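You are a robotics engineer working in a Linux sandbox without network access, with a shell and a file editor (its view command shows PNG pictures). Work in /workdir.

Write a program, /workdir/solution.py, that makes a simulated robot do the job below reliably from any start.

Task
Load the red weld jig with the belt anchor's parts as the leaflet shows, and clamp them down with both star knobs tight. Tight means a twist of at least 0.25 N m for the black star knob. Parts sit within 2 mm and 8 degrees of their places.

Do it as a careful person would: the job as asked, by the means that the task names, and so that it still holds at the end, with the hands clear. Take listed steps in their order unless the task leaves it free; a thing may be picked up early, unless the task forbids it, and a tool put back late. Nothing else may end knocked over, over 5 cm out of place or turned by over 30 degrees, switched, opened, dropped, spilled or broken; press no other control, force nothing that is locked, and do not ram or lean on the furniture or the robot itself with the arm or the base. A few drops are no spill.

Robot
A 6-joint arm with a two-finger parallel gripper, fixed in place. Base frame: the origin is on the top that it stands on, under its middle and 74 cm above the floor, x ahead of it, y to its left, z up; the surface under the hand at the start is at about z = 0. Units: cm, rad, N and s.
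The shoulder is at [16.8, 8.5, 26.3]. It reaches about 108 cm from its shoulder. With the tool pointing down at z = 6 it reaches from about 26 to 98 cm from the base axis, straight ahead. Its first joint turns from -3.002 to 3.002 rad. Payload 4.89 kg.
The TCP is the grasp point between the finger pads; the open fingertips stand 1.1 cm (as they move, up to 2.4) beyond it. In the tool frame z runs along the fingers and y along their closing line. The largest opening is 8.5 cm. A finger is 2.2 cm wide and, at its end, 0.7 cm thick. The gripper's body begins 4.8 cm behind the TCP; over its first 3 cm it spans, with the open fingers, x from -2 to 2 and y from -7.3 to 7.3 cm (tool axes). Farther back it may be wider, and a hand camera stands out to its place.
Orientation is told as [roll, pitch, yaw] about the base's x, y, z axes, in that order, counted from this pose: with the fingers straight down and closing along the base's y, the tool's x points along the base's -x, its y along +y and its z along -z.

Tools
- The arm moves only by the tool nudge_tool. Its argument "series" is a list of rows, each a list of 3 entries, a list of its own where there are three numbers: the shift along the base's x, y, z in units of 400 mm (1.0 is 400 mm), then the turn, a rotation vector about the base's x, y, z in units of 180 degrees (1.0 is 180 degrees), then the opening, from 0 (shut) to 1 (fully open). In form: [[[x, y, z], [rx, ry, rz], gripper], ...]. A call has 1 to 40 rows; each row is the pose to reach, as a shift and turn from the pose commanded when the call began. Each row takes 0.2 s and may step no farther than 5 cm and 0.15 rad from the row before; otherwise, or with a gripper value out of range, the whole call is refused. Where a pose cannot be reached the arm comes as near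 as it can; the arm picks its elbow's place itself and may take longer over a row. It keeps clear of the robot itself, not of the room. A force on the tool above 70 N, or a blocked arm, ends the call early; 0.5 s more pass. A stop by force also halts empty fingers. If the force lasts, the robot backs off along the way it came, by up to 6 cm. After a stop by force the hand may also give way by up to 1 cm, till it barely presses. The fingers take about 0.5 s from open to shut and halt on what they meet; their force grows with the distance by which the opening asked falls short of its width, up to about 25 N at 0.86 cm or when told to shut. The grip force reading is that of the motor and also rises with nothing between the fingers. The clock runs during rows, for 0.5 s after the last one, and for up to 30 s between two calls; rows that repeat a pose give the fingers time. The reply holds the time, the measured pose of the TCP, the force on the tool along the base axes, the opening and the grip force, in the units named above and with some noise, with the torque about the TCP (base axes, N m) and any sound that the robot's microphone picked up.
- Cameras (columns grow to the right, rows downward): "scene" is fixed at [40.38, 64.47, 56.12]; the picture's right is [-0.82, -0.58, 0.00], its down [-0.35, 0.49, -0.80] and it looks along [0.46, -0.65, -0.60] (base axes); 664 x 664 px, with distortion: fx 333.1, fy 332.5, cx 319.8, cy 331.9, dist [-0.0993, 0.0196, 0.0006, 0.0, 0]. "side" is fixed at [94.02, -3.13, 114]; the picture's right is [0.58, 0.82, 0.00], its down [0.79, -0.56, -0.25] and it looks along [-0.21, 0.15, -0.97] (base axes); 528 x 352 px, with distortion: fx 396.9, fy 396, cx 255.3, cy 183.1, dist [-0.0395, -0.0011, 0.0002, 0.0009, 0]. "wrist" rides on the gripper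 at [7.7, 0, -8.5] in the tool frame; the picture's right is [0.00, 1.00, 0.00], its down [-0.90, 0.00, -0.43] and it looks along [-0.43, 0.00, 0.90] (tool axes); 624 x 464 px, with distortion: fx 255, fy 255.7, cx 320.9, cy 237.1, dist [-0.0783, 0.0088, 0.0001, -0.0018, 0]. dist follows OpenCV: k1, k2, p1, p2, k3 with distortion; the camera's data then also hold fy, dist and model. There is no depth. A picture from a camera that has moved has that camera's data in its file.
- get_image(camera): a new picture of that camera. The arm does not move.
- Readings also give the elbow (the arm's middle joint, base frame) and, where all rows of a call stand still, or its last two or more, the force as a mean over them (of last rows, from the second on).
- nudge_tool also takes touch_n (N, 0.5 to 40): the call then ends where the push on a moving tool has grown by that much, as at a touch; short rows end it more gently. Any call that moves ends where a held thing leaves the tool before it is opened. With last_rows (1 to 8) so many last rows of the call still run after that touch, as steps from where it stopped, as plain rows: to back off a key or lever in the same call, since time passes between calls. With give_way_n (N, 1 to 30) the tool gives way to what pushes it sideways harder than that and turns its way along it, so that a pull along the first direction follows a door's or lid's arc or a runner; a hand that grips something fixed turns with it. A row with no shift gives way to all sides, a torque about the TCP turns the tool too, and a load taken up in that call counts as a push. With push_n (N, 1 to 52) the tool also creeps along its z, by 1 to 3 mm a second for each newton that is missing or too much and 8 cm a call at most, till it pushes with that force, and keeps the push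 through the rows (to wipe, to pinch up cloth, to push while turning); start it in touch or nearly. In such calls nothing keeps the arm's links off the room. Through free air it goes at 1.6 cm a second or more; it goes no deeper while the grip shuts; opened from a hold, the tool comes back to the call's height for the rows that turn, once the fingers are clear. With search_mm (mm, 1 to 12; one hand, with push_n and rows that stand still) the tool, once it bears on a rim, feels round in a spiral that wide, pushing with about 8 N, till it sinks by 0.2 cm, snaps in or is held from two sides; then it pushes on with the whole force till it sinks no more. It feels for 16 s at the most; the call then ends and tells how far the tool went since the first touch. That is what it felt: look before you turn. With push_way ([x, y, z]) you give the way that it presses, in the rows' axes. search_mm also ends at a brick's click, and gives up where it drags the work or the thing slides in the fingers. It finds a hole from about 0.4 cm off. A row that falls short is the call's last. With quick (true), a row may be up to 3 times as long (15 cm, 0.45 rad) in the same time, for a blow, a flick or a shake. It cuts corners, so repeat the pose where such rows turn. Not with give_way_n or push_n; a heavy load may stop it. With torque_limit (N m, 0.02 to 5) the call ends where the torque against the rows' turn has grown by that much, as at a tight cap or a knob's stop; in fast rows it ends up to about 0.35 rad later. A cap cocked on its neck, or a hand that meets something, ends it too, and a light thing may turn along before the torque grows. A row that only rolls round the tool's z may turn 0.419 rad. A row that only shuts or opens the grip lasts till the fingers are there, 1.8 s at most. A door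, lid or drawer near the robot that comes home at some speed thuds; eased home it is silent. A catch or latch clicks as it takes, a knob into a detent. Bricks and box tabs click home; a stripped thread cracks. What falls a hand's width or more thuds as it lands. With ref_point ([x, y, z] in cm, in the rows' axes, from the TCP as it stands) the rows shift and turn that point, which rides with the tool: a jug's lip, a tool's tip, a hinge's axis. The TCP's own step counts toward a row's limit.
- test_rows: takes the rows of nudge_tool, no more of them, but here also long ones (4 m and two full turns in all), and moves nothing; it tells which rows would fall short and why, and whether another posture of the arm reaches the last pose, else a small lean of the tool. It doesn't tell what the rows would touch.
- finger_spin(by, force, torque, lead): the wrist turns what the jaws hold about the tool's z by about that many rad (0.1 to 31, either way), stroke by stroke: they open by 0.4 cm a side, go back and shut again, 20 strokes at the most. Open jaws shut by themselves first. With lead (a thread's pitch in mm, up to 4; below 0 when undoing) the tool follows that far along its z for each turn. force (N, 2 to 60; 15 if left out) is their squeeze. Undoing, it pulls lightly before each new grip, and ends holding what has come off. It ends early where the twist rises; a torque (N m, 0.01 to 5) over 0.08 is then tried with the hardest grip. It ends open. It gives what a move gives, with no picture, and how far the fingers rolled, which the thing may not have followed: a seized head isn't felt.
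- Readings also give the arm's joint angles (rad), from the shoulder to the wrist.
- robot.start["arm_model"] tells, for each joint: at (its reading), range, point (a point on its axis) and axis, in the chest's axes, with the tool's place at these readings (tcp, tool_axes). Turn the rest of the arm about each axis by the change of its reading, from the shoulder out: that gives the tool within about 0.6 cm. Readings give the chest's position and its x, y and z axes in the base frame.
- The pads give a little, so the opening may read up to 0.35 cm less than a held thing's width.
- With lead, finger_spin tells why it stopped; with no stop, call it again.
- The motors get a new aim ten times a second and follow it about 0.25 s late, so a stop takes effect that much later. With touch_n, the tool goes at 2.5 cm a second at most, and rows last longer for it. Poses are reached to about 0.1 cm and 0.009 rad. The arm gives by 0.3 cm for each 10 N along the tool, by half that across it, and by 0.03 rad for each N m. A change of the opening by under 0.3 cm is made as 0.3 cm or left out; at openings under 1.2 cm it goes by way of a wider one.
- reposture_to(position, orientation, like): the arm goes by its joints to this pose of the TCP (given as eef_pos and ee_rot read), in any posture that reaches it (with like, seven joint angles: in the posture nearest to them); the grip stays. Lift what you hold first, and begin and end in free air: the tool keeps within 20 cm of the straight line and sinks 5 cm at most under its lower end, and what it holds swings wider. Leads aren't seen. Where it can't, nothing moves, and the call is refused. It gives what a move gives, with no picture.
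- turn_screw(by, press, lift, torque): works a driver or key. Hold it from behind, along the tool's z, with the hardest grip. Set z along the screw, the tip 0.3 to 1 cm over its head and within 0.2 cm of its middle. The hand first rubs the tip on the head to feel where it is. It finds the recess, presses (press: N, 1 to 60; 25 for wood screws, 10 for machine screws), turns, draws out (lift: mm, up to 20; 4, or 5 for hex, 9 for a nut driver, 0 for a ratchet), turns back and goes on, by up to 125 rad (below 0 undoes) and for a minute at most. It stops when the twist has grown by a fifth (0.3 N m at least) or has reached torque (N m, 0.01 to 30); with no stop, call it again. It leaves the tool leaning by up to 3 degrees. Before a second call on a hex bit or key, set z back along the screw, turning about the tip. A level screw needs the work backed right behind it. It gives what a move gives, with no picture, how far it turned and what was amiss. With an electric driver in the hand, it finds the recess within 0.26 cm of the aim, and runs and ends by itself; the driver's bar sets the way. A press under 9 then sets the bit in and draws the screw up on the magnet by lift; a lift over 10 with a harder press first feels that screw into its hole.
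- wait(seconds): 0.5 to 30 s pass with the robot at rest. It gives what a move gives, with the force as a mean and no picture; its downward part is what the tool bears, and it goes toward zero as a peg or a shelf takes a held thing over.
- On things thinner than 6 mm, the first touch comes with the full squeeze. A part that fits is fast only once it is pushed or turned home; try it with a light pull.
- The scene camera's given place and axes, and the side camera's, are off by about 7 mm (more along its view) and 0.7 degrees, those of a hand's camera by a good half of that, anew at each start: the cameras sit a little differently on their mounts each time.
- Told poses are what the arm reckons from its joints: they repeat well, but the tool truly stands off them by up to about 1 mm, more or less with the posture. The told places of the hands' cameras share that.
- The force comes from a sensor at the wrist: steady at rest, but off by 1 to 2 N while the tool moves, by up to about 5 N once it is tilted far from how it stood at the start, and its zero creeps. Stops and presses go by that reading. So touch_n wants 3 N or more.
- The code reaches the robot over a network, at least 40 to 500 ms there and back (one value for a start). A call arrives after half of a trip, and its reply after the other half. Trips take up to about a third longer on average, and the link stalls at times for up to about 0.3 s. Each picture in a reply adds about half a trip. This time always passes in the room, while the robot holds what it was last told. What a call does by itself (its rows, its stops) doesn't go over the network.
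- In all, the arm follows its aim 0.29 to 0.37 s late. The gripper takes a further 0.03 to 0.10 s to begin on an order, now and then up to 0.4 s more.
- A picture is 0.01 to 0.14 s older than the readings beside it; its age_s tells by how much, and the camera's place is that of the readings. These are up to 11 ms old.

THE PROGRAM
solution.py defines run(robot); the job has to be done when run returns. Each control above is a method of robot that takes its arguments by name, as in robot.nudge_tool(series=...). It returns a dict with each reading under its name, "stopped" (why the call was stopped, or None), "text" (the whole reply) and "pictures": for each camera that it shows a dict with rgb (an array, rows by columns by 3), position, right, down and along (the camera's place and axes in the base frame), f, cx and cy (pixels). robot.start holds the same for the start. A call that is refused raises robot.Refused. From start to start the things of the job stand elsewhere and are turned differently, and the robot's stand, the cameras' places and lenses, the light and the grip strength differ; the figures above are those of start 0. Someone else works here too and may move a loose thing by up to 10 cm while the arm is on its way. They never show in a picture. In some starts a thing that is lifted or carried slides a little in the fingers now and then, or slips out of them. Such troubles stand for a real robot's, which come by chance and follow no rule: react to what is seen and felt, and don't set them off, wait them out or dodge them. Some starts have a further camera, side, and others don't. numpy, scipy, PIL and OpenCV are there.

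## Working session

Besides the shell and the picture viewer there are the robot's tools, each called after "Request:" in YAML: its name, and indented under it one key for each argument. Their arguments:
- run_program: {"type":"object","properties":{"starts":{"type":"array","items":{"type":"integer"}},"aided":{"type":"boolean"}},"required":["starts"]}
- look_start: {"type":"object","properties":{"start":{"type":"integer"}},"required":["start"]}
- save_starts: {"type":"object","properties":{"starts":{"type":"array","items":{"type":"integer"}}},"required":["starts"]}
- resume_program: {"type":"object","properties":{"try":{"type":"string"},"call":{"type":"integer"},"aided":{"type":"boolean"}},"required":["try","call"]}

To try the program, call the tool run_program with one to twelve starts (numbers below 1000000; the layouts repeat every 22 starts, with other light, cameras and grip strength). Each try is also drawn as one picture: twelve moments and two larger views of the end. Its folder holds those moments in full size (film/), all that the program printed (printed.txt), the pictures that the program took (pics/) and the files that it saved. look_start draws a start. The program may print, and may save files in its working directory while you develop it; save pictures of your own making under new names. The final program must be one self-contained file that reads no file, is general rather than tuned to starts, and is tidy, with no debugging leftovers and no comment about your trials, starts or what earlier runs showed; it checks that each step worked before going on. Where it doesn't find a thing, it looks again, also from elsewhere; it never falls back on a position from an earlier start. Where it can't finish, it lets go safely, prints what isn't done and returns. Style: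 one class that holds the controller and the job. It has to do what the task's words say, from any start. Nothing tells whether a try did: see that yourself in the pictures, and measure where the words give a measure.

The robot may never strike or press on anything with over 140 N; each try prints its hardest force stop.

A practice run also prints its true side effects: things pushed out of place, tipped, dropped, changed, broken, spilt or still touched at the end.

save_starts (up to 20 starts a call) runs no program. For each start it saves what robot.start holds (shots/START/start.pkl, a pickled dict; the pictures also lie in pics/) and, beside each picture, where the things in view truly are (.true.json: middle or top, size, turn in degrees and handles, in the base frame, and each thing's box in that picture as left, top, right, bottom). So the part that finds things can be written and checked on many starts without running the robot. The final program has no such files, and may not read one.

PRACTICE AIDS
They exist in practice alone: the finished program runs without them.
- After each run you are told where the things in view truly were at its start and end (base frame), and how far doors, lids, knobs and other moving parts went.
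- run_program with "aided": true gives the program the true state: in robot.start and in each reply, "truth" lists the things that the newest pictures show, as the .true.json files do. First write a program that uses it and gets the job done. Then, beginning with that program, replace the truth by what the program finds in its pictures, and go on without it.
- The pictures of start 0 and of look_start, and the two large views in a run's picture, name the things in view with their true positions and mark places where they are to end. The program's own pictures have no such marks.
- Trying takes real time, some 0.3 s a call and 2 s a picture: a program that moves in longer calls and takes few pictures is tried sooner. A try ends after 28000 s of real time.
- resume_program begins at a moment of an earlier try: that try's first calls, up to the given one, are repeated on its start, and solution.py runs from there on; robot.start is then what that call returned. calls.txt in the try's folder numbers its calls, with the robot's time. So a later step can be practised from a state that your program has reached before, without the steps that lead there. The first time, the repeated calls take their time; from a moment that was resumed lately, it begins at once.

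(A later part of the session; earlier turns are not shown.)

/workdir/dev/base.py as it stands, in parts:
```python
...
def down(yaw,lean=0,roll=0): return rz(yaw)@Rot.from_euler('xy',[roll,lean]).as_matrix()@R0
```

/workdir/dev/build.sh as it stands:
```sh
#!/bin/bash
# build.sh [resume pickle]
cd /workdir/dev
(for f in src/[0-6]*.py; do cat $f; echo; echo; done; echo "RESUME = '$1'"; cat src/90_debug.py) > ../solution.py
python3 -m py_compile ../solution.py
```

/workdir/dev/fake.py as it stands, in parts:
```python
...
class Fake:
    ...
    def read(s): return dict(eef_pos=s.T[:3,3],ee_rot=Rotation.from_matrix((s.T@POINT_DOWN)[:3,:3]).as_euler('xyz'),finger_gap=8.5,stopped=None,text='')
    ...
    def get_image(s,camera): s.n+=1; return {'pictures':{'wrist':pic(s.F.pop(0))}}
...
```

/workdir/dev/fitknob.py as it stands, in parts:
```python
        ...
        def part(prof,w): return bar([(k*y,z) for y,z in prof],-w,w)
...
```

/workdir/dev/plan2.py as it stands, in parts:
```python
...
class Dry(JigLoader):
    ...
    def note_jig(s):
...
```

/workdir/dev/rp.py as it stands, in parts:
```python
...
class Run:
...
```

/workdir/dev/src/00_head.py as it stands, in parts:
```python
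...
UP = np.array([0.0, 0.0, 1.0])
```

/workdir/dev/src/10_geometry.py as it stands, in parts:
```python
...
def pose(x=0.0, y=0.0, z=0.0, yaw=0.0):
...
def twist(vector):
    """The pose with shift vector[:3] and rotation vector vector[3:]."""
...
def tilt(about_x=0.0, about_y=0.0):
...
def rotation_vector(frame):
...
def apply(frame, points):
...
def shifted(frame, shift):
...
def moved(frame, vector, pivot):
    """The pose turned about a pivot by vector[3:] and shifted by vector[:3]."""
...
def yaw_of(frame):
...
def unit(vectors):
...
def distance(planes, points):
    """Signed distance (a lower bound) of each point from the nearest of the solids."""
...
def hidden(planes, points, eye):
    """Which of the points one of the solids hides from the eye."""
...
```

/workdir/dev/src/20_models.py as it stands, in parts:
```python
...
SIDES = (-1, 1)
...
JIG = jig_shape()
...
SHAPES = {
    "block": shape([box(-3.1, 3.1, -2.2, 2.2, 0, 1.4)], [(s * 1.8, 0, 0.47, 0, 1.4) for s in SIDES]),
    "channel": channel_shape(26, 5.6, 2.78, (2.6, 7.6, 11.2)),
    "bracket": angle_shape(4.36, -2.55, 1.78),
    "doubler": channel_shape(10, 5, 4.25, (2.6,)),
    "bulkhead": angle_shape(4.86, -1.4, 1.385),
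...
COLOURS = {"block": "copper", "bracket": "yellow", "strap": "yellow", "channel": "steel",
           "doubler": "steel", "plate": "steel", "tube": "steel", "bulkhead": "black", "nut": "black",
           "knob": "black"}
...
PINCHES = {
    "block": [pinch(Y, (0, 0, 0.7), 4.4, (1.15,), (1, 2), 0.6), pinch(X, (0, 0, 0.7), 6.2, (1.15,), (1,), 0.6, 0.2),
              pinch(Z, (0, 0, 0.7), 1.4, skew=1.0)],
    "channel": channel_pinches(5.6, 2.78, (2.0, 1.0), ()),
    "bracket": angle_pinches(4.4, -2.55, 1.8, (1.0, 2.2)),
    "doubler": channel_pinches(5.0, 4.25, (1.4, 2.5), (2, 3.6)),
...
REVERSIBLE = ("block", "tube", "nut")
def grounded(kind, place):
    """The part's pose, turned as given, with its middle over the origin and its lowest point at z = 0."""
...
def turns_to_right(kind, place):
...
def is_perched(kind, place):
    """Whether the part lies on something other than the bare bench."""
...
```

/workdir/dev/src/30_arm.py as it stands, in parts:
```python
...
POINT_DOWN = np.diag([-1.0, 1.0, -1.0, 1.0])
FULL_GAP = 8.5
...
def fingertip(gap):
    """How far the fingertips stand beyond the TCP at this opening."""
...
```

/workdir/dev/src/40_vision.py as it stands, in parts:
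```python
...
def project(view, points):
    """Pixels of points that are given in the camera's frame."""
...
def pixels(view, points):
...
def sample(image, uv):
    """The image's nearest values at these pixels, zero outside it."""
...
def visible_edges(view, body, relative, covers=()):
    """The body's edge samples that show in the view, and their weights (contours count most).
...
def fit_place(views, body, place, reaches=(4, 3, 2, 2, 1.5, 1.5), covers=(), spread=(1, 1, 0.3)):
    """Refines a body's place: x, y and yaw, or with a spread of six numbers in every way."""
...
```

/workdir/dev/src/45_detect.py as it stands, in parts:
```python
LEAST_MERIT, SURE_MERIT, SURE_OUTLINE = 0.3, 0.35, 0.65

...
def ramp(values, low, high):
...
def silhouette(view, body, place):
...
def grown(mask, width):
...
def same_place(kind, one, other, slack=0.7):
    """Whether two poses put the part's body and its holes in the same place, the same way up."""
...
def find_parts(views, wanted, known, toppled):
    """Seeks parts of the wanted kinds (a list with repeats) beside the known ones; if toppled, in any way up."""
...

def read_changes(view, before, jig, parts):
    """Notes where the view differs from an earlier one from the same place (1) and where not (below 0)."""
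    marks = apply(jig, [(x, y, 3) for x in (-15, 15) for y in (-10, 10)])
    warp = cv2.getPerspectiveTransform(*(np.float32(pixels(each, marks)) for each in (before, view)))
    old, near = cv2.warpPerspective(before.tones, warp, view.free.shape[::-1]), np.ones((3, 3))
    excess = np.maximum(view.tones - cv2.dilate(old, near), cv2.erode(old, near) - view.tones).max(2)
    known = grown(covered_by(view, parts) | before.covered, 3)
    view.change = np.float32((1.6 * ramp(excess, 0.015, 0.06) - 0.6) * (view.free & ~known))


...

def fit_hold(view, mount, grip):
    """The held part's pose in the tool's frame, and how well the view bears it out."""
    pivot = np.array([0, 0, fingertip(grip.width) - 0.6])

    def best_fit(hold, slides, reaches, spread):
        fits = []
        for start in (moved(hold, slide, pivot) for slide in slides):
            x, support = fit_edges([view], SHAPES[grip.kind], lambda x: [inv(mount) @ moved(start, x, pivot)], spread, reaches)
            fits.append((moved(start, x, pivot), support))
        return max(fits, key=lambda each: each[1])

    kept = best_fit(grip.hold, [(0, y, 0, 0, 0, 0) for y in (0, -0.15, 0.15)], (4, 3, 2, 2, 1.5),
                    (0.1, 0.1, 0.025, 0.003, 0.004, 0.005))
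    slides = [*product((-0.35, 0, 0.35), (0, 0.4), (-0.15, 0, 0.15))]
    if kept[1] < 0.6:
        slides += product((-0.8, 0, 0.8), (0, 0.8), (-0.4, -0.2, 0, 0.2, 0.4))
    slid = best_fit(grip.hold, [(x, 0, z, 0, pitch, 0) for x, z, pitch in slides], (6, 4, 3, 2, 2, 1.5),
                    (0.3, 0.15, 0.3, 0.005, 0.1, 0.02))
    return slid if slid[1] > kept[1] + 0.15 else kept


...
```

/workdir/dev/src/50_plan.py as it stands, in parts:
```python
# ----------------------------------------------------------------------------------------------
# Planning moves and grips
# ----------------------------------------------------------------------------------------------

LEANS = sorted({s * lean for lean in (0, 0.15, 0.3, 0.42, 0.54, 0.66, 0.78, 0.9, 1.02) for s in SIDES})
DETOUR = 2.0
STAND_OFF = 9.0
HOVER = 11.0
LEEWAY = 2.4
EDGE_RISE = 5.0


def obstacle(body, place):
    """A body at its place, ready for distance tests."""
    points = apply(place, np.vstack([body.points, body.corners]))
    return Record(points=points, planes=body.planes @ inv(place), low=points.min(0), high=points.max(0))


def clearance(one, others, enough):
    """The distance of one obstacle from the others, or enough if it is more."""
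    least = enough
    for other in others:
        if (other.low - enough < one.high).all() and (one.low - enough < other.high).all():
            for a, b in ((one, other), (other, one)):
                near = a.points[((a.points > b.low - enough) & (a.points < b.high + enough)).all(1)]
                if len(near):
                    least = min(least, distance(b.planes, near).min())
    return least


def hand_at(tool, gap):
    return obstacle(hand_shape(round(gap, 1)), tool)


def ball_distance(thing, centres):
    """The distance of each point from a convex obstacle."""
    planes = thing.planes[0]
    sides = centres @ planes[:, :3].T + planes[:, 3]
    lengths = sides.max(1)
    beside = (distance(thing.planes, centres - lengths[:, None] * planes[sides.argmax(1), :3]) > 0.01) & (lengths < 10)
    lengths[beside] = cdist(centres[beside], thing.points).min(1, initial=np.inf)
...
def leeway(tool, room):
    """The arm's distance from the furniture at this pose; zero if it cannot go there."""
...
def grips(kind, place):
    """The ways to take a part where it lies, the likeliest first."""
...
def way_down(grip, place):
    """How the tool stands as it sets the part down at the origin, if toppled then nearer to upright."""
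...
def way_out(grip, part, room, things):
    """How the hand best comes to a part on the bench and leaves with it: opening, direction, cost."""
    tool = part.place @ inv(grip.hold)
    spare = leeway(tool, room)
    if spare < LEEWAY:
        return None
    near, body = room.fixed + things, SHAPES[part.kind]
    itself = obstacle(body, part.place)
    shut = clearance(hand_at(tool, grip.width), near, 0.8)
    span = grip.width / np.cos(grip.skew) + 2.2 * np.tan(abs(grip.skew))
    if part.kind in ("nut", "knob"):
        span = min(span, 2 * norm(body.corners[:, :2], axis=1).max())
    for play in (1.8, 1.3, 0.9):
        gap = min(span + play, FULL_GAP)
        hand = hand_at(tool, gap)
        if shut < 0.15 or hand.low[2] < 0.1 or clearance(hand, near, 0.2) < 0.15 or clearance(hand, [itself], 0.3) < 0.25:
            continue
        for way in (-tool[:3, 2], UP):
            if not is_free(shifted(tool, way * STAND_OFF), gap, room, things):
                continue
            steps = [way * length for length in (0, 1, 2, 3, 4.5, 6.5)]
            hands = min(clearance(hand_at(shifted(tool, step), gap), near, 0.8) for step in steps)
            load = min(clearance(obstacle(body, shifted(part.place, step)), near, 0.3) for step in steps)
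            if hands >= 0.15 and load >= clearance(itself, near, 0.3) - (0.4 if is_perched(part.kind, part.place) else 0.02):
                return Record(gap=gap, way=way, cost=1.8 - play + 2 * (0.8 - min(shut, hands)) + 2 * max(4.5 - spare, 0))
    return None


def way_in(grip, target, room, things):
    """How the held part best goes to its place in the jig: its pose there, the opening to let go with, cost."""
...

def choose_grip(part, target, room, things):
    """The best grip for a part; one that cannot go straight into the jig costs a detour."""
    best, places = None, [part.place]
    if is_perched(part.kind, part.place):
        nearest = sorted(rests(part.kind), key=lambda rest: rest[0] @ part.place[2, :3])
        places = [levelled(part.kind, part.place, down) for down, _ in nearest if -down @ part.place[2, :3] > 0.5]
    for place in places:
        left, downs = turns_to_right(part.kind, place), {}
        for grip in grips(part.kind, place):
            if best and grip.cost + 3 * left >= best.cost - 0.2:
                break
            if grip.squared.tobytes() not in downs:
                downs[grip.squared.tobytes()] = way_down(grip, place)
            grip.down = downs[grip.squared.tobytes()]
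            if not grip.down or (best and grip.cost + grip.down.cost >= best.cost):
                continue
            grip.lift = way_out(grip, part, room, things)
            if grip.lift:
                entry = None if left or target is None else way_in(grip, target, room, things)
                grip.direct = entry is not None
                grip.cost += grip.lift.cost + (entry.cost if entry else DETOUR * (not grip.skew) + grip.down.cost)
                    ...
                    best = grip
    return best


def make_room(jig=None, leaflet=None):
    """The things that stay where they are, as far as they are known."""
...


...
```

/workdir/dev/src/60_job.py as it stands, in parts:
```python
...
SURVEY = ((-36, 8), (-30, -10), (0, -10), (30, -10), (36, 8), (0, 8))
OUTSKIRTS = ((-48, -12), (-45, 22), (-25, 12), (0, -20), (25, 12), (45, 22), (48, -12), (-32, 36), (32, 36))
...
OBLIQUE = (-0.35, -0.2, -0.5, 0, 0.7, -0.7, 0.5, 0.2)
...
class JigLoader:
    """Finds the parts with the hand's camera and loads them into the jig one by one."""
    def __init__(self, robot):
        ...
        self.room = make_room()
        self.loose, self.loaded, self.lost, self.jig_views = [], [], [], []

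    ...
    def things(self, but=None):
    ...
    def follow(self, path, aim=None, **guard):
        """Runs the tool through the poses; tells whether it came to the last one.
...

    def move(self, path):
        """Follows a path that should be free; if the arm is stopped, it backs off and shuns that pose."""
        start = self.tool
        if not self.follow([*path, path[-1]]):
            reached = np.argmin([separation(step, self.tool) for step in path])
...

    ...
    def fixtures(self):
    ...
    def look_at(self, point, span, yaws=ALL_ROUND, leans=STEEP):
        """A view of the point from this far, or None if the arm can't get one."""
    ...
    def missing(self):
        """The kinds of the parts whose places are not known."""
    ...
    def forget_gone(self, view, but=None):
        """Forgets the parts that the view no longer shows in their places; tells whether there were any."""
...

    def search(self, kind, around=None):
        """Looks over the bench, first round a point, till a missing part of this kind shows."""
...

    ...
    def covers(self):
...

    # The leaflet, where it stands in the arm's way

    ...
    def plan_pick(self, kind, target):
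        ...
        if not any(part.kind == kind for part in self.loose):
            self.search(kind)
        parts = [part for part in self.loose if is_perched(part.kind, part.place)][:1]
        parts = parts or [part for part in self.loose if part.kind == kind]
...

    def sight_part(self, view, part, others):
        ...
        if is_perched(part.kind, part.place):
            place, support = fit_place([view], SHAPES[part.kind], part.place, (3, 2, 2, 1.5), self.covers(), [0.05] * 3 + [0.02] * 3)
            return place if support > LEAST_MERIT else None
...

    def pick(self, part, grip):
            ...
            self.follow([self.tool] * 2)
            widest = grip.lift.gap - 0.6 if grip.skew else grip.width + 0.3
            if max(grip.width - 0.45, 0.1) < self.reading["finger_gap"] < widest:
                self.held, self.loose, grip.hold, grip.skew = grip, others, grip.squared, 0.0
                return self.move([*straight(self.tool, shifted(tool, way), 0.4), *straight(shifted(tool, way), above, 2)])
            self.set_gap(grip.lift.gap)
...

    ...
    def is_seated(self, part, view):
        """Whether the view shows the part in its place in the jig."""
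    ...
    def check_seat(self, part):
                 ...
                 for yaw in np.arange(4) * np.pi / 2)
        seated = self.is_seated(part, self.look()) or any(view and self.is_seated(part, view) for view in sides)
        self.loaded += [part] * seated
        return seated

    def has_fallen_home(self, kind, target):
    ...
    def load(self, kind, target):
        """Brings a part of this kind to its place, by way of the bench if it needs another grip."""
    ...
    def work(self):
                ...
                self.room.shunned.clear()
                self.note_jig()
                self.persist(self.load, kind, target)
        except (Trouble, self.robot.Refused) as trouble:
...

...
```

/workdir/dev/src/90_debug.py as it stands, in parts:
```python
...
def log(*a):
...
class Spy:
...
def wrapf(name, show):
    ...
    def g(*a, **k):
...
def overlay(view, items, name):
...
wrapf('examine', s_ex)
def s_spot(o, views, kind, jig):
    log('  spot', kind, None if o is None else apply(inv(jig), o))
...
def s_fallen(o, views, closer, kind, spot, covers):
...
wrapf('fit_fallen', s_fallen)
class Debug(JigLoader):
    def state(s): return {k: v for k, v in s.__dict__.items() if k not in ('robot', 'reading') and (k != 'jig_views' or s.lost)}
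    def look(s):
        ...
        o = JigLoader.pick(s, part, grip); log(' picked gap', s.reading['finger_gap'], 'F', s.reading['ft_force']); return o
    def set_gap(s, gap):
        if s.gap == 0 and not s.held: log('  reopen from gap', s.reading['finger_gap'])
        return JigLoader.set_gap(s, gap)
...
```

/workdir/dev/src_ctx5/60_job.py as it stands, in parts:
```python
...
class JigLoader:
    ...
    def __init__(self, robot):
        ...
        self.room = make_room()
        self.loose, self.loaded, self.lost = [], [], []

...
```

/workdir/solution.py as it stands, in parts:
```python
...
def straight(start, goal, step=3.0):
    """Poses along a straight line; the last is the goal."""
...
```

```bash
cd /workdir/dev; cp -r src src_ctx6; python3 - <<'EOF'
import re
def sub(path, a, b, new):
    s=open(path).read(); i=s.index(a); j=s.index(b,i); open(path,'w').write(s[:i]+new+s[j:])
def rep(path, a, b):
    s=open(path).read(); assert s.count(a)==1,(a,s.count(a)); open(path,'w').write(s.replace(a,b))
D='src/45_detect.py'; P='src/50_plan.py'; J='src/60_job.py'; G='src/90_debug.py'
sub(D,'def read_changes','def fit_hold','')
rep(D,"LEAST_MERIT, SURE_MERIT, SURE_OUTLINE = 0.3, 0.35, 0.65","LEAST_MERIT, SURE_MERIT, SURE_FALLEN, SURE_OUTLINE = 0.3, 0.35, 0.45, 0.65")
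open('src/47_fallen.py','w').write('''# ----------------------------------------------------------------------------------------------
# Finding a part that has fallen on other things and may lie in any way
# ----------------------------------------------------------------------------------------------

def strange_edges(view, covers):
    """The view's sharp edges that none of the known things accounts for, as doubled directions."""
    doubled = ((cv2.Scharr(view.tones, -1, 1, 0) + 1j * cv2.Scharr(view.tones, -1, 0, 1)) ** 2).sum(2)
    slope = np.sqrt(doubled)
    sharpness = ramp(cv2.morphologyEx(abs(slope), cv2.MORPH_TOPHAT, np.ones((5, 5))), 0.4, 1.2)
    crest = cv2.Canny(np.int16(100 * slope.real), np.int16(100 * slope.imag), 50, 70, L2gradient=True) > 0
    known = np.uint8(grown(~view.free | silhouette(view, *view.fixtures[1]), 2))
    for body, place in covers:
        relative = inv(view.camera) @ place
        index = visible_edges(view, body, relative)[0]
        ends = [project(view, apply(relative, body.points[index] + s * 0.3 * body.tangents[index])) for s in SIDES]
        cv2.polylines(known, np.int32(np.rint(np.stack(ends, 1))), False, 1, 3)
    return doubled / (abs(doubled) + 1e-6) * sharpness * crest * (known == 0)


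def blurred(edges, width):
    return cv2.GaussianBlur(edges.real, (0, 0), width) + 1j * cv2.GaussianBlur(edges.imag, (0, 0), width)


@lru_cache(maxsize=None)
def sketch(kind):
    """Some edge samples and inner points of a part round its middle, and how the samples show from each side."""
    body, chance = SHAPES[kind], np.random.default_rng(0)
    middle, sides = body.corners.mean(0), unit(chance.normal(size=(400, 3)))
    weights = []
    for eye in middle + 27 * sides:
        one, two = (((eye - body.points) * normals).sum(1) > 0 for normals in (body.one, body.two))
        weights.append(((one != two) + 0.6 * (one & two & body.sharp)) * ~hidden(body.planes, body.lifted, eye))
    some = chance.permutation(len(body.points))[:200]
    inner = np.vstack([(solid.corners + solid.corners.mean(0)) / 2 for solid in body.solids])[:40]
    return Record(middle=middle, size=norm(np.ptp(body.corners, axis=0)), sides=sides, inner=inner - middle,
                  weights=np.float32(weights)[:, some], points=np.float32(body.points[some] - middle),
                  tangents=np.float32(body.tangents[some]))


def sketch_scores(view, edges, kind, turns, spots):
    """For many poses of a part, how well it lies along the given edges, and how much of it has its colour."""
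    lines, to_camera = sketch(kind), inv(view.camera)
    turns, spots = np.float32(to_camera[:3, :3] @ turns), np.float32(apply(to_camera, spots))[:, None]
    weights = lines.weights[((spots @ turns)[:, 0] @ lines.sides.T).argmin(1)]
    points, along, inner = (each @ turns.transpose(0, 2, 1) for each in (lines.points, lines.tangents, lines.inner))
    points += spots
    way = along[..., :2] - points[..., :2] / points[..., 2:] * along[..., 2:]
    way = (way[..., 0] - 1j * way[..., 1]) ** 2
    agreement = -(sample(edges, project(view, points)) * way).real / (abs(way) + 0.1)
    return ((agreement * weights).sum(1) / weights.sum(1) ** 0.5,
            sample(view.looks[COLOURS[kind]], project(view, inner + spots)).mean(1))


def likely_spots(views, edges, kind, around):
    """The few points round a given one where all the views show the most edges beside the part's colour."""
    size = sketch(kind).size
    grid = around * [1, 1, 0] + np.mgrid[-13:13:0.4, -13:13:0.4, 0.5:10:0.4].reshape(3, -1).T
    uvs = np.array([pixels(view, grid) for view in views])
    clues = [abs(blurred(each, 2)) * cv2.dilate(view.looks[COLOURS[kind]], np.ones((5, 5)))
             for view, each in zip(views, edges)]
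    odds = np.array([sample(cv2.GaussianBlur(clue, (0, 0), 2.5 * size), uv) for clue, uv in zip(clues, uvs)])
    for _ in range(6):
        best = (odds + 0.002).prod(0).argmax()
        odds *= 1 - 0.8 * np.exp(-(norm(uvs - uvs[:, best, None], axis=2) / (10 + 5 * size)) ** 2)
        yield grid[best]


def likely_poses(views, edges, kind, spot):
    """A few poses of the part near a spot that lie along the given edges, bred from a swarm of random ones."""
    lines, chance = sketch(kind), np.random.default_rng(0)
    spots = spot + chance.normal(size=(8000, 3)) * (0.3 + 0.1 * lines.size)
    turns = Rotation.random(len(spots), chance).as_matrix()
    for blur, count in zip(np.geomspace(2 + 0.3 * lines.size, 1.2, 9), np.geomspace(400, 6, 9).astype(int)):
        along, tinted = np.mean([sketch_scores(view, blurred(each, blur), kind, turns, spots)
                                 for view, each in zip(views, edges)], 0)
        order = np.argsort(-along * (tinted + 0.1))
        cells = np.round(np.column_stack([spots, 1.5 * turns[..., 2], abs(turns[..., 0])])[order] / 0.8)
        best = order[np.sort(np.unique(cells, axis=0, return_index=True)[1])[:count]]
        parents = np.resize(best, 2500)
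        jumps = chance.normal(size=(len(parents), 6)) * chance.uniform(0.2, 1, (len(parents), 1)) * blur
        jumps[:len(best)] = 0
        spots = spots[parents] + 0.08 * jumps[:, :3]
        turns = Rotation.from_rotvec(0.3 / lines.size * jumps[:, 3:]).as_matrix() @ turns[parents]
    return [twist([*at, *rotation_vector(turn)]) @ pose(*-lines.middle) for turn, at in zip(turns, spots[:len(best)])]


def find_fallen(views, kind, around, covers):
    """The likeliest pose of a part round a point, resting on the known things or the bench, and its merit."""
    body, edges = SHAPES[kind], [strange_edges(view, covers) for view in views]

    def judged(guess):
        place, support = fit_place(views, body, guess, covers=covers, spread=[1] * 3 + [0.3] * 3)
        if kind in REVERSIBLE and place[2, 2] < 0:
            place = place @ moved(np.eye(4), [0, 0, 0, np.pi, 0, 0], sketch(kind).middle)
        points = apply(place, body.points)
        gaps = np.min([points[:, 2], *(distance(cover.planes, apply(inv(at), points)) for cover, at in covers)], 0)
        new = not any(cover is body and same_place(kind, place, at) for cover, at in covers)
        return place, support * np.exp(-6 * np.mean(gaps < -0.15)) * (new and gaps.min() < 0.3)

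    return max((judged(guess) for spot in likely_spots(views, edges, kind, around)
                for guess in likely_poses(views, edges, kind, spot)), key=lambda each: each[1])
''')
sub(P,'def choose_grip','def make_room','''def free_grip(part, tool, itself, near):
    """The grip with the hand about at this pose, centred on what lies between the pads, and its merit."""
    grid = np.mgrid[-0.9:1:0.45, -4.2:4.2:0.1, -0.2:2.3:0.2].reshape(3, -1).T
    inside = grid[distance(itself.planes, apply(tool, grid)) < 0]
    if len(inside) < 10:
        return Record(merit=-np.inf)
    low, high = inside[:, 1].min() - 0.05, inside[:, 1].max() + 0.05
    width, tool = min(high - low, FULL_GAP - 0.9), tool @ pose(0, (low + high) / 2)
    tool = tool @ pose(z=2.3 - fingertip(width))
    bite = min(2.3 - inside[abs(inside[:, 1] - side) < 0.2, 2].min() for side in (low, high))
    askew = min(np.arccos(min(abs(part.place[:3, :3] @ faces.line @ tool[:3, 1]), 1)) for faces in PINCHES[part.kind])
    hands = [hand_at(shifted(tool, UP * rise), width + 0.9) for rise in (0, 2)]
    spare = min(hands[0].low[2], clearance(hand_at(tool, width), near, 0.4),
                *(clearance(hand, [itself, *near], 0.4) for hand in hands))
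    lever = norm((tool @ pose(z=fingertip(width)))[:2, 3] - apply(part.place, sketch(part.kind).middle)[:2])
    merit = min(spare, bite - 0.2, 0.7 - askew) + 0.08 * min(bite, 1.5) - 0.2 * askew - 0.15 * tool[2, 2] - 0.02 * lever
    hold = inv(tool) @ part.place
    return Record(kind=part.kind, hold=hold, squared=hold, width=width, skew=0.01, cost=-merit, merit=merit)


def fishing_grip(part, room, things):
    """A grip, however shallow or askew, that gets a part off the things that it has fallen on, or None."""
    lines, chance = sketch(part.kind), np.random.default_rng(len(room.shunned))
    itself, middle = obstacle(SHAPES[part.kind], part.place), apply(part.place, lines.middle)
    near = [thing for thing in room.fixed + things if cdist(thing.points, [middle]).min() < 15]

    def rated(x):
        tool = pose(*middle + x[:3], x[3]) @ tilt(*np.clip(x[4:], -0.7, 0.7)) @ POINT_DOWN
        return (free_grip(part, tool, itself, near) if leeway(tool, room) > LEEWAY else Record(merit=-np.inf)), x

    swarm = [*map(rated, chance.normal([0, 0, 2, 0, 0, 0], [0.15 * lines.size] * 3 + [3, 0.3, 0.3], (900, 6)))]
    for step in np.geomspace(0.25, 0.05, 9):
        swarm += [rated(x) for _, parent in sorted(swarm, key=lambda each: -each[0].merit)[:20]
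                  for x in chance.normal(parent, step * np.array([1, 1, 1, 0.7, 0.5, 0.5]), (7, 6))]
    for grip, _ in sorted(swarm, key=lambda each: -each[0].merit)[:300:3]:
        grip.lift = grip.merit > 0.1 and way_out(grip, part, room, things)
        if grip.lift:
            grip.direct, grip.down = False, Record(tool=grounded(part.kind, part.place) @ inv(grip.hold))
            return grip
    return None


def choose_grip(part, target, room, things):
    """The best grip for a part; one that cannot go straight into the jig costs a detour."""
    if is_perched(part.kind, part.place):
        return fishing_grip(part, room, things)
    best, left, downs = None, turns_to_right(part.kind, part.place), {}
    for grip in grips(part.kind, part.place):
        if best and grip.cost + 3 * left >= best.cost - 0.2:
            break
        if grip.squared.tobytes() not in downs:
            downs[grip.squared.tobytes()] = way_down(grip, part.place)
        grip.down = downs[grip.squared.tobytes()]
        if not grip.down or (best and grip.cost + grip.down.cost >= best.cost):
            continue
        grip.lift = way_out(grip, part, room, things)
        if grip.lift:
            entry = None if left or target is None else way_in(grip, target, room, things)
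            grip.direct = entry is not None
            grip.cost += grip.lift.cost + (entry.cost if entry else DETOUR * (not grip.skew) + grip.down.cost)
            if best is None or grip.cost < best.cost:
                best = grip
    return best


''')
rep(P,"""    near, body = room.fixed + things, SHAPES[part.kind]
""","""    near, body, perched = room.fixed + things, SHAPES[part.kind], is_perched(part.kind, part.place)
""")
rep(P,"for way in (-tool[:3, 2], UP):","for way in (UP,) if perched else (-tool[:3, 2], UP):")
rep(P,"(0.4 if is_perched(part.kind, part.place) else 0.02)","(0.4 if perched else 0.02)")
rep(P,'"""How the hand best comes to a part on the bench and leaves with it: opening, direction, cost."""','"""How the hand best comes to a loose part and leaves with it: opening, direction, cost."""')
sub(J,'    def search(self','    # The leaflet, where','''    def covers(self, parts=()):
        return [(JIG, self.jig), *((SHAPES[part.kind], part.place) for part in [*self.loaded, *parts])]

    def seek_on_bench(self, kind, spot):
        """Seeks the missing parts on the bench round a spot, from two sides."""
        first = self.look_at(spot, 29, leans=OBLIQUE)
        if first:
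            across = yaw_of(self.tool @ POINT_DOWN) + np.linspace(1.3, 2 * np.pi - 1.3, 9)
            views = [first, *filter(None, [self.look_at(spot, 29, across, OBLIQUE)])]
            for view in views:
                self.forget_gone(view)
            self.loose += find_parts(views, self.missing(), self.loose, toppled=True)

    def seek_fallen(self, kind, spot):
        """Seeks a missing part round a spot from four sides, also on top of other things."""
        sides = yaw_of(self.jig) + np.add.outer(np.arange(4) * np.pi / 2, [0, 0.4, -0.4])
        views = list(filter(None, (self.look_at(spot + 3 * UP, 27, yaws, OBLIQUE) for yaws in sides)))
        if len(views) > 1:
            near = [part for part in self.loose if norm(part.place[:3, 3] - spot) < 25]
            place, merit = find_fallen(views, kind, spot, self.covers(near))
            if merit > SURE_FALLEN and is_perched(kind, place):
                self.loose.append(Record(kind=kind, place=place))
            else:
                self.loose += find_parts(views, self.missing(), self.loose, toppled=True)

    def search(self, kind, around, fell=False):
        """Looks round a point, then over the bench and the jig, till a missing part of this kind shows."""
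        around, known = around * [1, 1, 0], [part for part in self.loose if part.kind == kind]
        steps = [(self.seek_on_bench, apply(self.jig, [*spot, 0])) for spot in SURVEY + OUTSKIRTS]
        steps += [(self.seek_fallen, apply(self.jig, [s * 8, 0, 0])) for s in SIDES]
        first = [(seek, around) for seek in (self.seek_on_bench, self.seek_fallen)[::-1 if fell else 1]]
        for seek, spot in first + sorted(steps, key=lambda step: norm(step[1] - around)):
            if kind not in self.missing() or any(part.kind == kind and all(part is not old for old in known) for part in self.loose):
                return
            seek(kind, spot)

    def find_lost(self):
        while self.lost:
            self.search(*self.lost[0])
            del self.lost[0]

''')
rep(J,"            self.search(kind)\n","            self.search(kind, self.jig[:3, 3])\n")
rep(J,"self.loose, self.loaded, self.lost, self.jig_views = [], [], [], []","self.loose, self.loaded, self.lost = [], [], []")
rep(J,"                self.note_jig()\n","")
rep(J,"""            widest = grip.lift.gap - 0.6 if grip.skew else grip.width + 0.3
            if max(grip.width - 0.45, 0.1) < self.reading["finger_gap"] < widest:
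                self.held, self.loose, grip.hold, grip.skew = grip, others, grip.squared, 0.0
""","""            least, most = (grip.width / 2, grip.lift.gap - 0.4) if grip.skew else (grip.width - 0.45, grip.width + 0.3)
            if max(least, 0.1) < self.reading["finger_gap"] < most:
                self.held, self.loose, grip.hold, grip.skew = grip, others, grip.squared, 0.0
""")
rep(J,"(3, 2, 2, 1.5), self.covers(), [0.05] * 3 + [0.02] * 3)","(3, 2, 2, 1.5), self.covers(others), [0.05] * 3 + [0.02] * 3)")
sub(G,'def s_spot','class Debug','''def s_fallen(o, views, kind, spot, covers):
    J = inv(ME[0].jig); c = SHAPES[kind].corners; mid = apply(J @ o[0], (c.max(0) + c.min(0)) / 2)
    log('  fallen', kind, 'views', len(views), 'merit %.2f' % o[1], 'mid', mid, 'down', -o[0][2, :3], 'perched', is_perched(kind, o[0]), 'truth', [apply(J, t['centre']) for t in TRUTH if 'centre' in t and norm((apply(J, t['centre']) - mid)[:2]) < 3])
    for i, v in enumerate(views): overlay(v, [(SHAPES[kind], inv(v.camera) @ o[0], (255, 0, 0))], 'fall%d' % i)
wrapf('find_fallen', s_fallen)
''')
rep(G," and (k != 'jig_views' or s.lost)}","}")
EOF
sed -i '/def note_jig/,/NOJIGVIEW/d' plan2.py
cat > t31.py <<'EOF'
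from rp import *
import time
np.set_printoptions(precision=2,suppress=True,linewidth=200)
r=Run('029_start40'); M=pickle.load(open(r.d+'/meta.pkl','rb')); st=r.state(999); J=inv(st.jig); known=pickle.load(open('known.pkl','rb'))
room=make_room(st.jig,st.leaflet)
for i in map(int,sys.argv[1:]):
    kind,pl=known[i]; things=[obstacle(SHAPES[p.kind],p.place) for p in st.loaded]+([obstacle(SHAPES['bulkhead'],known[0][1])] if i else [])
    t=time.time(); g=fishing_grip(Record(kind=kind,place=pl),room,things)
    if g: tool=pl@inv(g.hold); print(i,kind,'merit %.2f gap %.1f width %.1f'%(g.merit,g.lift.gap,g.width),'y',(J@tool)[:3,1],'z',(J@tool)[:3,2],'tip',apply(J@tool,[0,0,fingertip(g.width)]),'mid',apply(J@pl,sketch(kind).middle),'%.0fs'%(time.time()-t),flush=True)
    else: print(i,kind,None,'%.0fs'%(time.time()-t))
EOF
export OMP_NUM_THREADS=1 OPENBLAS_NUM_THREADS=1; ./build.sh; python3 t31.py 0 2 3 7 > o1.txt & python3 t31.py 4 8 9 10; wait; cat o1.txt
```

```text
4 strap merit 0.67 gap 4.0 width 2.2 y [ 1.   -0.01  0.  ] z [ 0.    0.06 -1.  ] tip [ 9.39 -3.52  6.63] mid [ 9.36 -3.53  4.87] 11s
8 tube merit 0.26 gap 2.5 width 1.6 y [-0.99  0.17 -0.02] z [ 0.07  0.27 -0.96] tip [ 6.07 -0.39  5.08] mid [ 6.13 -0.33  4.38] 13s
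9 plate merit 0.64 gap 6.9 width 5.1 y [-0.38  0.89 -0.27] z [ 0.15 -0.23 -0.96] tip [0.66 9.7  1.4 ] mid [ 1.63 10.24  1.84] 10s
10 knob merit 0.57 gap 5.0 width 3.7 y [ 0.8 -0.   0.6] z [ 0.58  0.23 -0.78] tip [ 6.13 -4.48  3.92] mid [ 6.21 -4.39  3.89] 27s
0 bulkhead merit 0.66 gap 2.1 width 0.3 y [-1.   -0.02 -0.  ] z [ 0.    0.03 -1.  ] tip [-6.31  0.18  5.55] mid [-6.93  0.05  4.42] 15s
2 nut None 12s
3 nut merit 0.51 gap 3.9 width 2.1 y [-0.98 -0.19  0.09] z [-0.1  0.  -1. ] tip [7.25 5.2  3.87] mid [7.5  4.37 4.27] 11s
7 strap merit 0.62 gap 4.0 width 2.2 y [-0.99 -0.14 -0.02] z [ 0.02  0.   -1.  ] tip [ 2.09 -7.95  2.09] mid [ 2.11 -7.92  2.36] 11s
```

```bash
cd /workdir/dev; python3 - <<'EOF'
p='src/50_plan.py'; s=open(p).read()
s=s.replace("-0.2:2.3:0.2]","-0.2:2.7:0.2]")
open(p,'w').write(s)
EOF
export OMP_NUM_THREADS=1 OPENBLAS_NUM_THREADS=1; python3 t31.py 8 3; ./build.sh /workdir/runs/027_start40/st06_c123.pkl; cat >> ../solution.py <<'EOF'
DROPS.update({6: (0, 0, 0), 7: (0.5, 2, 0), 9: (2, -2, 0), 13: (0, -0.5, 0), 14: (0.5, 0.5, 0), 16: (0, 0, 0), 18: (-3, 0, 0)})
EOF
```

```text
8 tube None 18s
3 nut merit 0.49 gap 3.9 width 2.1 y [-0.98 -0.21  0.06] z [-0.05 -0.04 -1.  ] tip [7.27 5.13 3.71] mid [7.5  4.37 4.27] 13s
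```

Request:
resume_program:
  try: "027_start40"
  call: 123
  aided: true

```text
start 40: the program ran to its end; ended at 482 s after 53 calls; force stops 0; side effects: none; picture: runs/030_start40/film.png
truly, at the start (base frame, cm): long channel middle [50.3, -32.6, 1.4], turned -9.0 degrees; deep doubler middle [25.8, -20.7, 2.1], turned 20.0 degrees; shallow closing plate middle [95.6, 0.1, 0.8], turned -161.0 degrees; copper backing block middle [31.9, -35.8, 0.7], turned 5.0 degrees; black bulkhead middle [29.6, -28.9, 2.0], turned -85.0 degrees; gold angle bracket middle [28.9, -7.0, 2.0], turned 50.0 degrees; crush tube middle [56.9, -5.1, 2.0], turned -143.0 degrees; square weld nut middle [36.2, -4.6, 0.5], turned -66.0 degrees; square weld nut middle [42.0, 0.8, 0.5], turned 3.0 degrees; yellow strap clamp middle [17.0, -6.7, 0.7], turned -88.0 degrees; copper backing block middle [85.3, -22.5, 0.7], turned 127.0 degrees; black bulkhead middle [80.2, -9.0, 2.0], turned 135.0 degrees; gold angle bracket middle [103.5, -18.2, 2.0], turned 59.0 degrees; crush tube middle [98.6, -29.0, 2.0], turned 70.0 degrees; square weld nut middle [100.5, -8.2, 0.5], turned -24.0 degrees; square weld nut middle [66.7, -1.2, 0.5], turned 168.0 degrees
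truly, at the end (base frame, cm): long channel middle [60.0, -15.5, 4.4], turned -180.0 degrees; deep doubler middle [60.0, -15.5, 5.4], turned 0.0 degrees; shallow closing plate middle [95.6, 0.1, 0.8], turned -161.0 degrees; copper backing block middle [69.4, -15.5, 2.3], turned 1.0 degrees; black bulkhead middle [52.4, -15.5, 5.3], turned -90.0 degrees; gold angle bracket middle [53.0, -10.5, 5.0], turned -180.0 degrees; crush tube middle [56.9, -5.1, 2.0], turned -143.0 degrees; square weld nut middle [36.2, -4.6, 0.5], turned -66.0 degrees; square weld nut middle [42.0, 0.8, 0.5], turned 3.0 degrees; yellow strap clamp middle [17.0, -6.7, 0.7], turned -88.0 degrees; copper backing block middle [50.6, -15.5, 2.3], turned 179.0 degrees; black bulkhead middle [80.2, -9.0, 2.0], turned 135.0 degrees; gold angle bracket middle [67.0, -10.4, 5.0], turned 180.0 degrees; crush tube middle [98.6, -29.0, 2.0], turned 70.0 degrees; square weld nut middle [100.5, -8.2, 0.5], turned -24.0 degrees; square weld nut middle [66.7, -1.2, 0.5], turned 168.0 degrees
TypeError: can't multiply sequence by non-int of type 'numpy.bool'
```

```bash
cd /workdir/runs/030_start40; cut -c1-230 log.txt | tail -60
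```

```text
[123 t323 r2] LOAD 6 bulkhead
[123 t323 r2]  pick bulkhead [ 29.57 -28.81] lean 0 w 0.2 skew 0.0 gap 2.0 cost 0.1 lee 8.2 direct
[125 t328 r6]   seen bulkhead ('0.71', array([0.02, 0.01]), np.float64(0.5))
[127 t330 r11]   guarded end F [0.0, -0.3, -0.5] gap 2.04
[130 t340 r17]  picked gap 0.22 F [0.7, -0.5, -1.2]
[132 t345 r24]   reopen from gap 0.22
[135 t349 r28]  SLIP bulkhead in jig [-6.27 -0.07 15.39]
[135 t349 r28]   let go at [-7.53 -0.08 10.96] [-0.2 -0.  90.1] F [-0.1, -0.6, -1.0] gap 0.0
[135 t349 r28]   reopen from gap 0.0
[137 t353 r31]  SETBACK Setback('the bulkhead slipped from the fingers')
[145 t373 r65]   fallen bulkhead views 4 merit 0.61 mid [-7.02 -0.07  5.66] down [-0.04 -0.31 -0.95] perched True truth [array([-6.99, -0.19,  5.6 ]), array([-9.39, -0.09,  2.3 ])]
[145 t373 r83]  pick bulkhead [ 52.34 -15.41] lean 20 w 4.1 skew 0.0 gap 5.0 cost -0.3 lee 9.5 park
[149 t413 r112]   guarded end F [-1.5, -2.0, -0.5] gap 5.03
[153 t424 r119]  SETBACK Setback('the arm stopped on its way')
[153 t424 r119]  park
[156 t430 r130]   guarded end F [-1.9, -2.5, -1.3] gap 2.81
[156 t435 r130]   let go at [-24.6  -11.98   0.48] [15.5 12.6 89.7] F [-1.9, -2.5, -1.3] gap 6.0
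[156 t435 r130]   reopen from gap 2.81
[158 t439 r135]  SETBACK Setback('the bulkhead does not go in')
[162 t446 r145]   find ['bulkhead'] -> [('bulkhead', [36.0, -27.6], 0.66)]
[162 t446 r145]  pick bulkhead [ 36.03 -27.58] lean 0 w 0.2 skew 0.0 gap 2.0 cost 0.1 lee 8.4 direct
[164 t453 r150]   seen bulkhead ('0.75', array([-0.  ,  0.01]), np.float64(1.2))
[166 t455 r155]   guarded end F [0.6, 0.2, 0.3] gap 2.07
[169 t465 r162]  picked gap 0.22 F [0.7, -0.1, -1.3]
[171 t468 r168]   hold bulkhead sup 0.56 d [0.06 0.16 0.  ] [ 0.  0. -0.] gap 0.22
[171 t468 r168]   jig [-0.    0.01 -0.01] [0. 0. 0.]
[173 t470 r178]   ! nudge_tool eef_pos: [53.73, -15.35, 7.68] ft_force: [-1.3, 0.0, 0.0] ft_torque: [-0.03, -0.09, 0.02] finger_gap: 0.22 finger_force: 24.0 stopped in row 30: TOUCH
[173 t477 r178]   lower True calls 1 left 0.02 aside [-0.1  -0.01]
[173 t477 r178]   let go at [-7.72 -0.02  3.26] [-0.   0.4 89.9] F [-1.3, 0.0, 0.0] gap 1.4
[173 t477 r178]   reopen from gap 0.22
[176 t481 r184]   jig [-0.02  0.03 -0.03] [0. 0. 0.]
[176 t481 r184]   seat bulkhead [0.05 0.05 0.03] yaw -0.5 sup 0.83
[176 t481 r184]  TROUBLE TypeError("can't multiply sequence by non-int of type 'numpy.bool'")
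[176 t481 r184] Traceback (most recent call last):
  File "solution.py", line 2039, in run
    j.work()
    ~~~~~~^^
  File "solution.py", line 1919, in work
    self.persist(self.load, kind, target)
    ~~~~~~~~~~~~^^^^^^^^^^^^^^^^^^^^^^^^^
  File "solution.py", line 2003, in persist
    return JigLoader.persist(s, logged, *a)
           ~~~~~~~~~~~~~~~~~^^^^^^^^^^^^^^^
  File "solution.py", line 1900, in persist
    return step(*arguments)
  File "solution.py", line 1996, in logged
    try: return step(*a)
                ~~~~^^^^
  File "solution.py", line 1890, in load
    if not self.check_seat(part):
           ~~~~~~~~~~~~~~~^^^^^^
  File "solution.py", line 1866, in check_seat
    self.loaded += [part] * seated
                   ~~~~~~~^~~~~~~~
TypeError: can't multiply sequence by non-int of type 'numpy.bool'

[176 t481 r184] END
```

```bash
cd /workdir/runs/030_start40; head -3 calls.txt; sed -n 143,158p calls.txt; ls film; cd /workdir/dev; python3 - <<'EOF'
def rep(path, a, b):
    s=open(path).read(); assert s.count(a)==1,(a,s.count(a)); open(path,'w').write(s.replace(a,b))
rep('src/60_job.py',"""        seated = self.is_seated(part, self.look()) or any(view and self.is_seated(part, view) for view in sides)
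        self.loaded += [part] * seated
        return seated
""","""        if self.is_seated(part, self.look()) or any(view and self.is_seated(part, view) for view in sides):
            self.loaded.append(part)
            return True
        return False
""")
rep('src/90_debug.py',"""    def set_gap(s, gap):
        if s.gap == 0 and not s.held: log""","""    def follow(s, path, aim=None, **guard):
        ok = JigLoader.follow(s, path, aim, **guard)
        if not ok and not s.reading['stopped']: log('  ! SHORT by', (s.tool - path[-1])[:3, 3], 'F', s.reading['ft_force'], s.reading['text'].replace('\\n', ' ')[-200:])
        return ok
    def set_gap(s, gap):
        if s.gap == 0 and sys._getframe(1).f_code.co_name == 'pick': log""")
EOF
./build.sh /workdir/runs/030_start40/st06_c137.pkl; cat >> ../solution.py <<'EOF'
def probe(s):
    s.gap = 0.0; T = s.tool
    log('start', s.reading['finger_gap'], s.reading['ft_force'])
    for h in (0.5, 1, 1.5, 2, 3, 4, 6, 9):
        s.follow([*straight(s.tool, shifted(T, UP * h), 0.5), shifted(T, UP * h)]); log(h, (s.tool - T)[:3, 3], s.reading['finger_gap'], s.reading['ft_force'], s.reading['ft_torque'])
    s.robot.get_image(camera='scene'); s.look()
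Debug.work = probe
EOF
```

```text
1 2.5 s nudge_tool
2 5.2 s nudge_tool
3 5.5 s get_image
143 369.5 s get_image
144 372.6 s nudge_tool
145 373.0 s get_image
146 410.2 s nudge_tool
147 410.7 s get_image
148 412.8 s nudge_tool
149 416.6 s nudge_tool
150 418.3 s nudge_tool
151 419.7 s nudge_tool
152 422.8 s nudge_tool
153 424.4 s nudge_tool
154 428.9 s nudge_tool
155 430.5 s nudge_tool
156 434.6 s nudge_tool
157 436.3 s nudge_tool
158 438.7 s nudge_tool
00_323s.png
01_340s.png
02_340s.png
03_361s.png
04_361s.png
05_410s.png
06_410s.png
07_435s.png
08_435s.png
09_459s.png
10_459s.png
11_482s.png
```

Request:
resume_program:
  try: "030_start40"
  call: 151
  aided: true

```text
start 40: the program ran to its end; ended at 436 s after 11 calls; force stops 0; side effects: jig bulkhead0 is still touched; picture: runs/031_start40/film.png
truly, at the start (base frame, cm): long channel middle [50.3, -32.6, 1.4], turned -9.0 degrees; deep doubler middle [25.8, -20.7, 2.1], turned 20.0 degrees; shallow closing plate middle [95.6, 0.1, 0.8], turned -161.0 degrees; copper backing block middle [31.9, -35.8, 0.7], turned 5.0 degrees; black bulkhead middle [29.6, -28.9, 2.0], turned -85.0 degrees; gold angle bracket middle [28.9, -7.0, 2.0], turned 50.0 degrees; crush tube middle [56.9, -5.1, 2.0], turned -143.0 degrees; square weld nut middle [36.2, -4.6, 0.5], turned -66.0 degrees; square weld nut middle [42.0, 0.8, 0.5], turned 3.0 degrees; yellow strap clamp middle [17.0, -6.7, 0.7], turned -88.0 degrees; copper backing block middle [85.3, -22.5, 0.7], turned 127.0 degrees; black bulkhead middle [80.2, -9.0, 2.0], turned 135.0 degrees; gold angle bracket middle [103.5, -18.2, 2.0], turned 59.0 degrees; crush tube middle [98.6, -29.0, 2.0], turned 70.0 degrees; square weld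 nut middle [100.5, -8.2, 0.5], turned -24.0 degrees; square weld nut middle [66.7, -1.2, 0.5], turned 168.0 degrees
truly, at the end (base frame, cm): long channel middle [60.0, -15.5, 4.4], turned -180.0 degrees; deep doubler middle [60.0, -15.5, 5.4], turned 0.0 degrees; shallow closing plate middle [95.6, 0.1, 0.8], turned -161.0 degrees; copper backing block middle [69.4, -15.5, 2.3], turned 1.0 degrees; black bulkhead middle [52.3, -15.4, 14.9], turned -94.0 degrees; gold angle bracket middle [53.0, -10.5, 5.0], turned -180.0 degrees; crush tube middle [56.9, -5.1, 2.0], turned -143.0 degrees; square weld nut middle [36.2, -4.6, 0.5], turned -66.0 degrees; square weld nut middle [42.0, 0.8, 0.5], turned 3.0 degrees; yellow strap clamp middle [17.0, -6.7, 0.7], turned -88.0 degrees; copper backing block middle [50.6, -15.5, 2.3], turned 179.0 degrees; black bulkhead middle [80.2, -9.0, 2.0], turned 135.0 degrees; gold angle bracket middle [67.0, -10.4, 5.0], turned 180.0 degrees; crush tube middle [98.6, -29.0, 2.0], turned 70.0 degrees; square weld nut middle [100.5, -8.2, 0.5], turned -24.0 degrees; square weld nut middle [66.7, -1.2, 0.5], turned 168.0 degrees
```

```bash
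cd /workdir/runs/031_start40; cut -c1-330 log.txt | tail -60; ls pics
```

```text
[137 t420 r80] start 2.81 [-18.6, 0.4, -1.3]
[138 t422 r83]   ! SHORT by [ 0.57 -0.06  0.2 ] F [-2.2, -0.8, -0.8] .805, -2.026] elbow: [23.8, -8.11, 64.01] joints allow a turn about the tool's z of: [5.061, -1.047] chest position: [-0.0, 0.01, 26.29] chest axes: [[1.0, 0.0, 0.0], [0.0, 1.0, 0.0], [0.0, 0.0, 1.0]]
[138 t422 r83] 0.5 [ 0.57 -0.06  0.7 ] 2.81 [-2.2, -0.8, -0.8] [0.31, -0.15, 0.13]
[139 t424 r86] 1 [0.04 0.   0.98] 2.81 [-0.9, -2.4, -1.8] [0.27, -0.11, 0.1]
[140 t425 r88] 1.5 [-0.04  0.02  1.53] 2.81 [-0.6, -2.4, -2.4] [0.18, -0.09, 0.06]
[141 t427 r90] 2 [ 0.06 -0.03  2.02] 2.81 [-0.9, -2.2, -2.4] [0.21, -0.13, 0.08]
[142 t428 r92] 3 [-0.04  0.01  2.98] 2.81 [-1.3, -2.0, -2.3] [0.18, -0.18, 0.09]
[143 t430 r95] 4 [ 0.01 -0.04  3.99] 2.81 [-1.0, -2.2, -2.2] [0.21, -0.14, 0.08]
[144 t432 r97] 6 [-0.02 -0.01  5.98] 2.81 [-1.6, -1.9, -2.5] [0.15, -0.23, 0.12]
[145 t435 r102] 9 [0.06 0.04 9.04] 2.81 [-1.0, -2.3, -2.7] [0.21, -0.15, 0.08]
[147 t435 r107] END
190_wrist.json
190_wrist.png
200_scene.json
200_scene.png
201_wrist.json
201_wrist.png
```

```bash
cd /workdir/dev; python3 - <<'EOF'
def rep(path, a, b):
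    s=open(path).read(); assert s.count(a)==1,(a,s.count(a)); open(path,'w').write(s.replace(a,b))
J='src/60_job.py'
rep(J,"    def move(self, path):","    def move(self, path, aim=None):")
rep(J,"if not self.follow([*path, path[-1]]):","if not self.follow([*path, path[-1]], aim):")
rep(J,"return self.move([*straight(self.tool, shifted(tool, way), 0.4), *straight(shifted(tool, way), above, 2)])","return self.move([*straight(tool, shifted(tool, way), 0.4), *straight(shifted(tool, way), above, 2)], tool)")
EOF
./build.sh /workdir/runs/027_start40/st06_c123.pkl; cat >> ../solution.py <<'EOF'
DROPS.update({7: (0.5, 2, 0), 9: (0.5, -0.5, 0), 13: (0, -0.5, 0), 14: (0.5, 0.5, 0), 16: (0, 0, 0), 18: (-3, 0, 0)})
EOF
```

```text
(no output)
```

Request:
resume_program:
  try: "027_start40"
  call: 123
  aided: true

```text
start 40: the program ran to its end; ended at 898 s after 198 calls; force stops 0; side effects: none; picture: runs/032_start40/film.png
truly, at the start (base frame, cm): long channel middle [50.3, -32.6, 1.4], turned -9.0 degrees; deep doubler middle [25.8, -20.7, 2.1], turned 20.0 degrees; shallow closing plate middle [95.6, 0.1, 0.8], turned -161.0 degrees; copper backing block middle [31.9, -35.8, 0.7], turned 5.0 degrees; black bulkhead middle [29.6, -28.9, 2.0], turned -85.0 degrees; gold angle bracket middle [28.9, -7.0, 2.0], turned 50.0 degrees; crush tube middle [56.9, -5.1, 2.0], turned -143.0 degrees; square weld nut middle [36.2, -4.6, 0.5], turned -66.0 degrees; square weld nut middle [42.0, 0.8, 0.5], turned 3.0 degrees; yellow strap clamp middle [17.0, -6.7, 0.7], turned -88.0 degrees; copper backing block middle [85.3, -22.5, 0.7], turned 127.0 degrees; black bulkhead middle [80.2, -9.0, 2.0], turned 135.0 degrees; gold angle bracket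 middle [103.5, -18.2, 2.0], turned 59.0 degrees; crush tube middle [98.6, -29.0, 2.0], turned 70.0 degrees; square weld nut middle [100.5, -8.2, 0.5], turned -24.0 degrees; square weld nut middle [66.7, -1.2, 0.5], turned 168.0 degrees
truly, at the end (base frame, cm): long channel middle [60.0, -15.5, 4.4], turned -180.0 degrees; deep doubler middle [60.0, -15.5, 5.4], turned 0.0 degrees; shallow closing plate middle [95.6, 0.1, 0.8], turned -161.0 degrees; copper backing block middle [69.4, -15.5, 2.3], turned 1.0 degrees; black bulkhead middle [52.4, -15.5, 5.3], turned -90.0 degrees; gold angle bracket middle [53.0, -10.5, 5.0], turned -180.0 degrees; crush tube middle [57.4, -15.5, 5.5], turned -149.0 degrees; square weld nut middle [36.2, -4.6, 0.5], turned -66.0 degrees; square weld nut middle [42.0, 0.8, 0.5], turned 3.0 degrees; yellow strap clamp middle [17.0, -6.7, 0.7], turned -88.0 degrees; copper backing block middle [50.6, -15.5, 2.3], turned 179.0 degrees; black bulkhead middle [67.6, -15.5, 5.3], turned 90.0 degrees; gold angle bracket middle [67.0, -10.5, 5.0], turned -180.0 degrees; crush tube middle [65.2, -15.1, 5.5], turned -37.0 degrees; square weld nut middle [100.5, -8.2, 0.5], turned -24.0 degrees; square weld nut middle [66.7, -1.2, 0.5], turned 168.0 degrees
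Stopped, as the tube cannot be gripped. Not loaded: tube, nut, nut, nut, nut, plate, strap, strap, knob, knob
```

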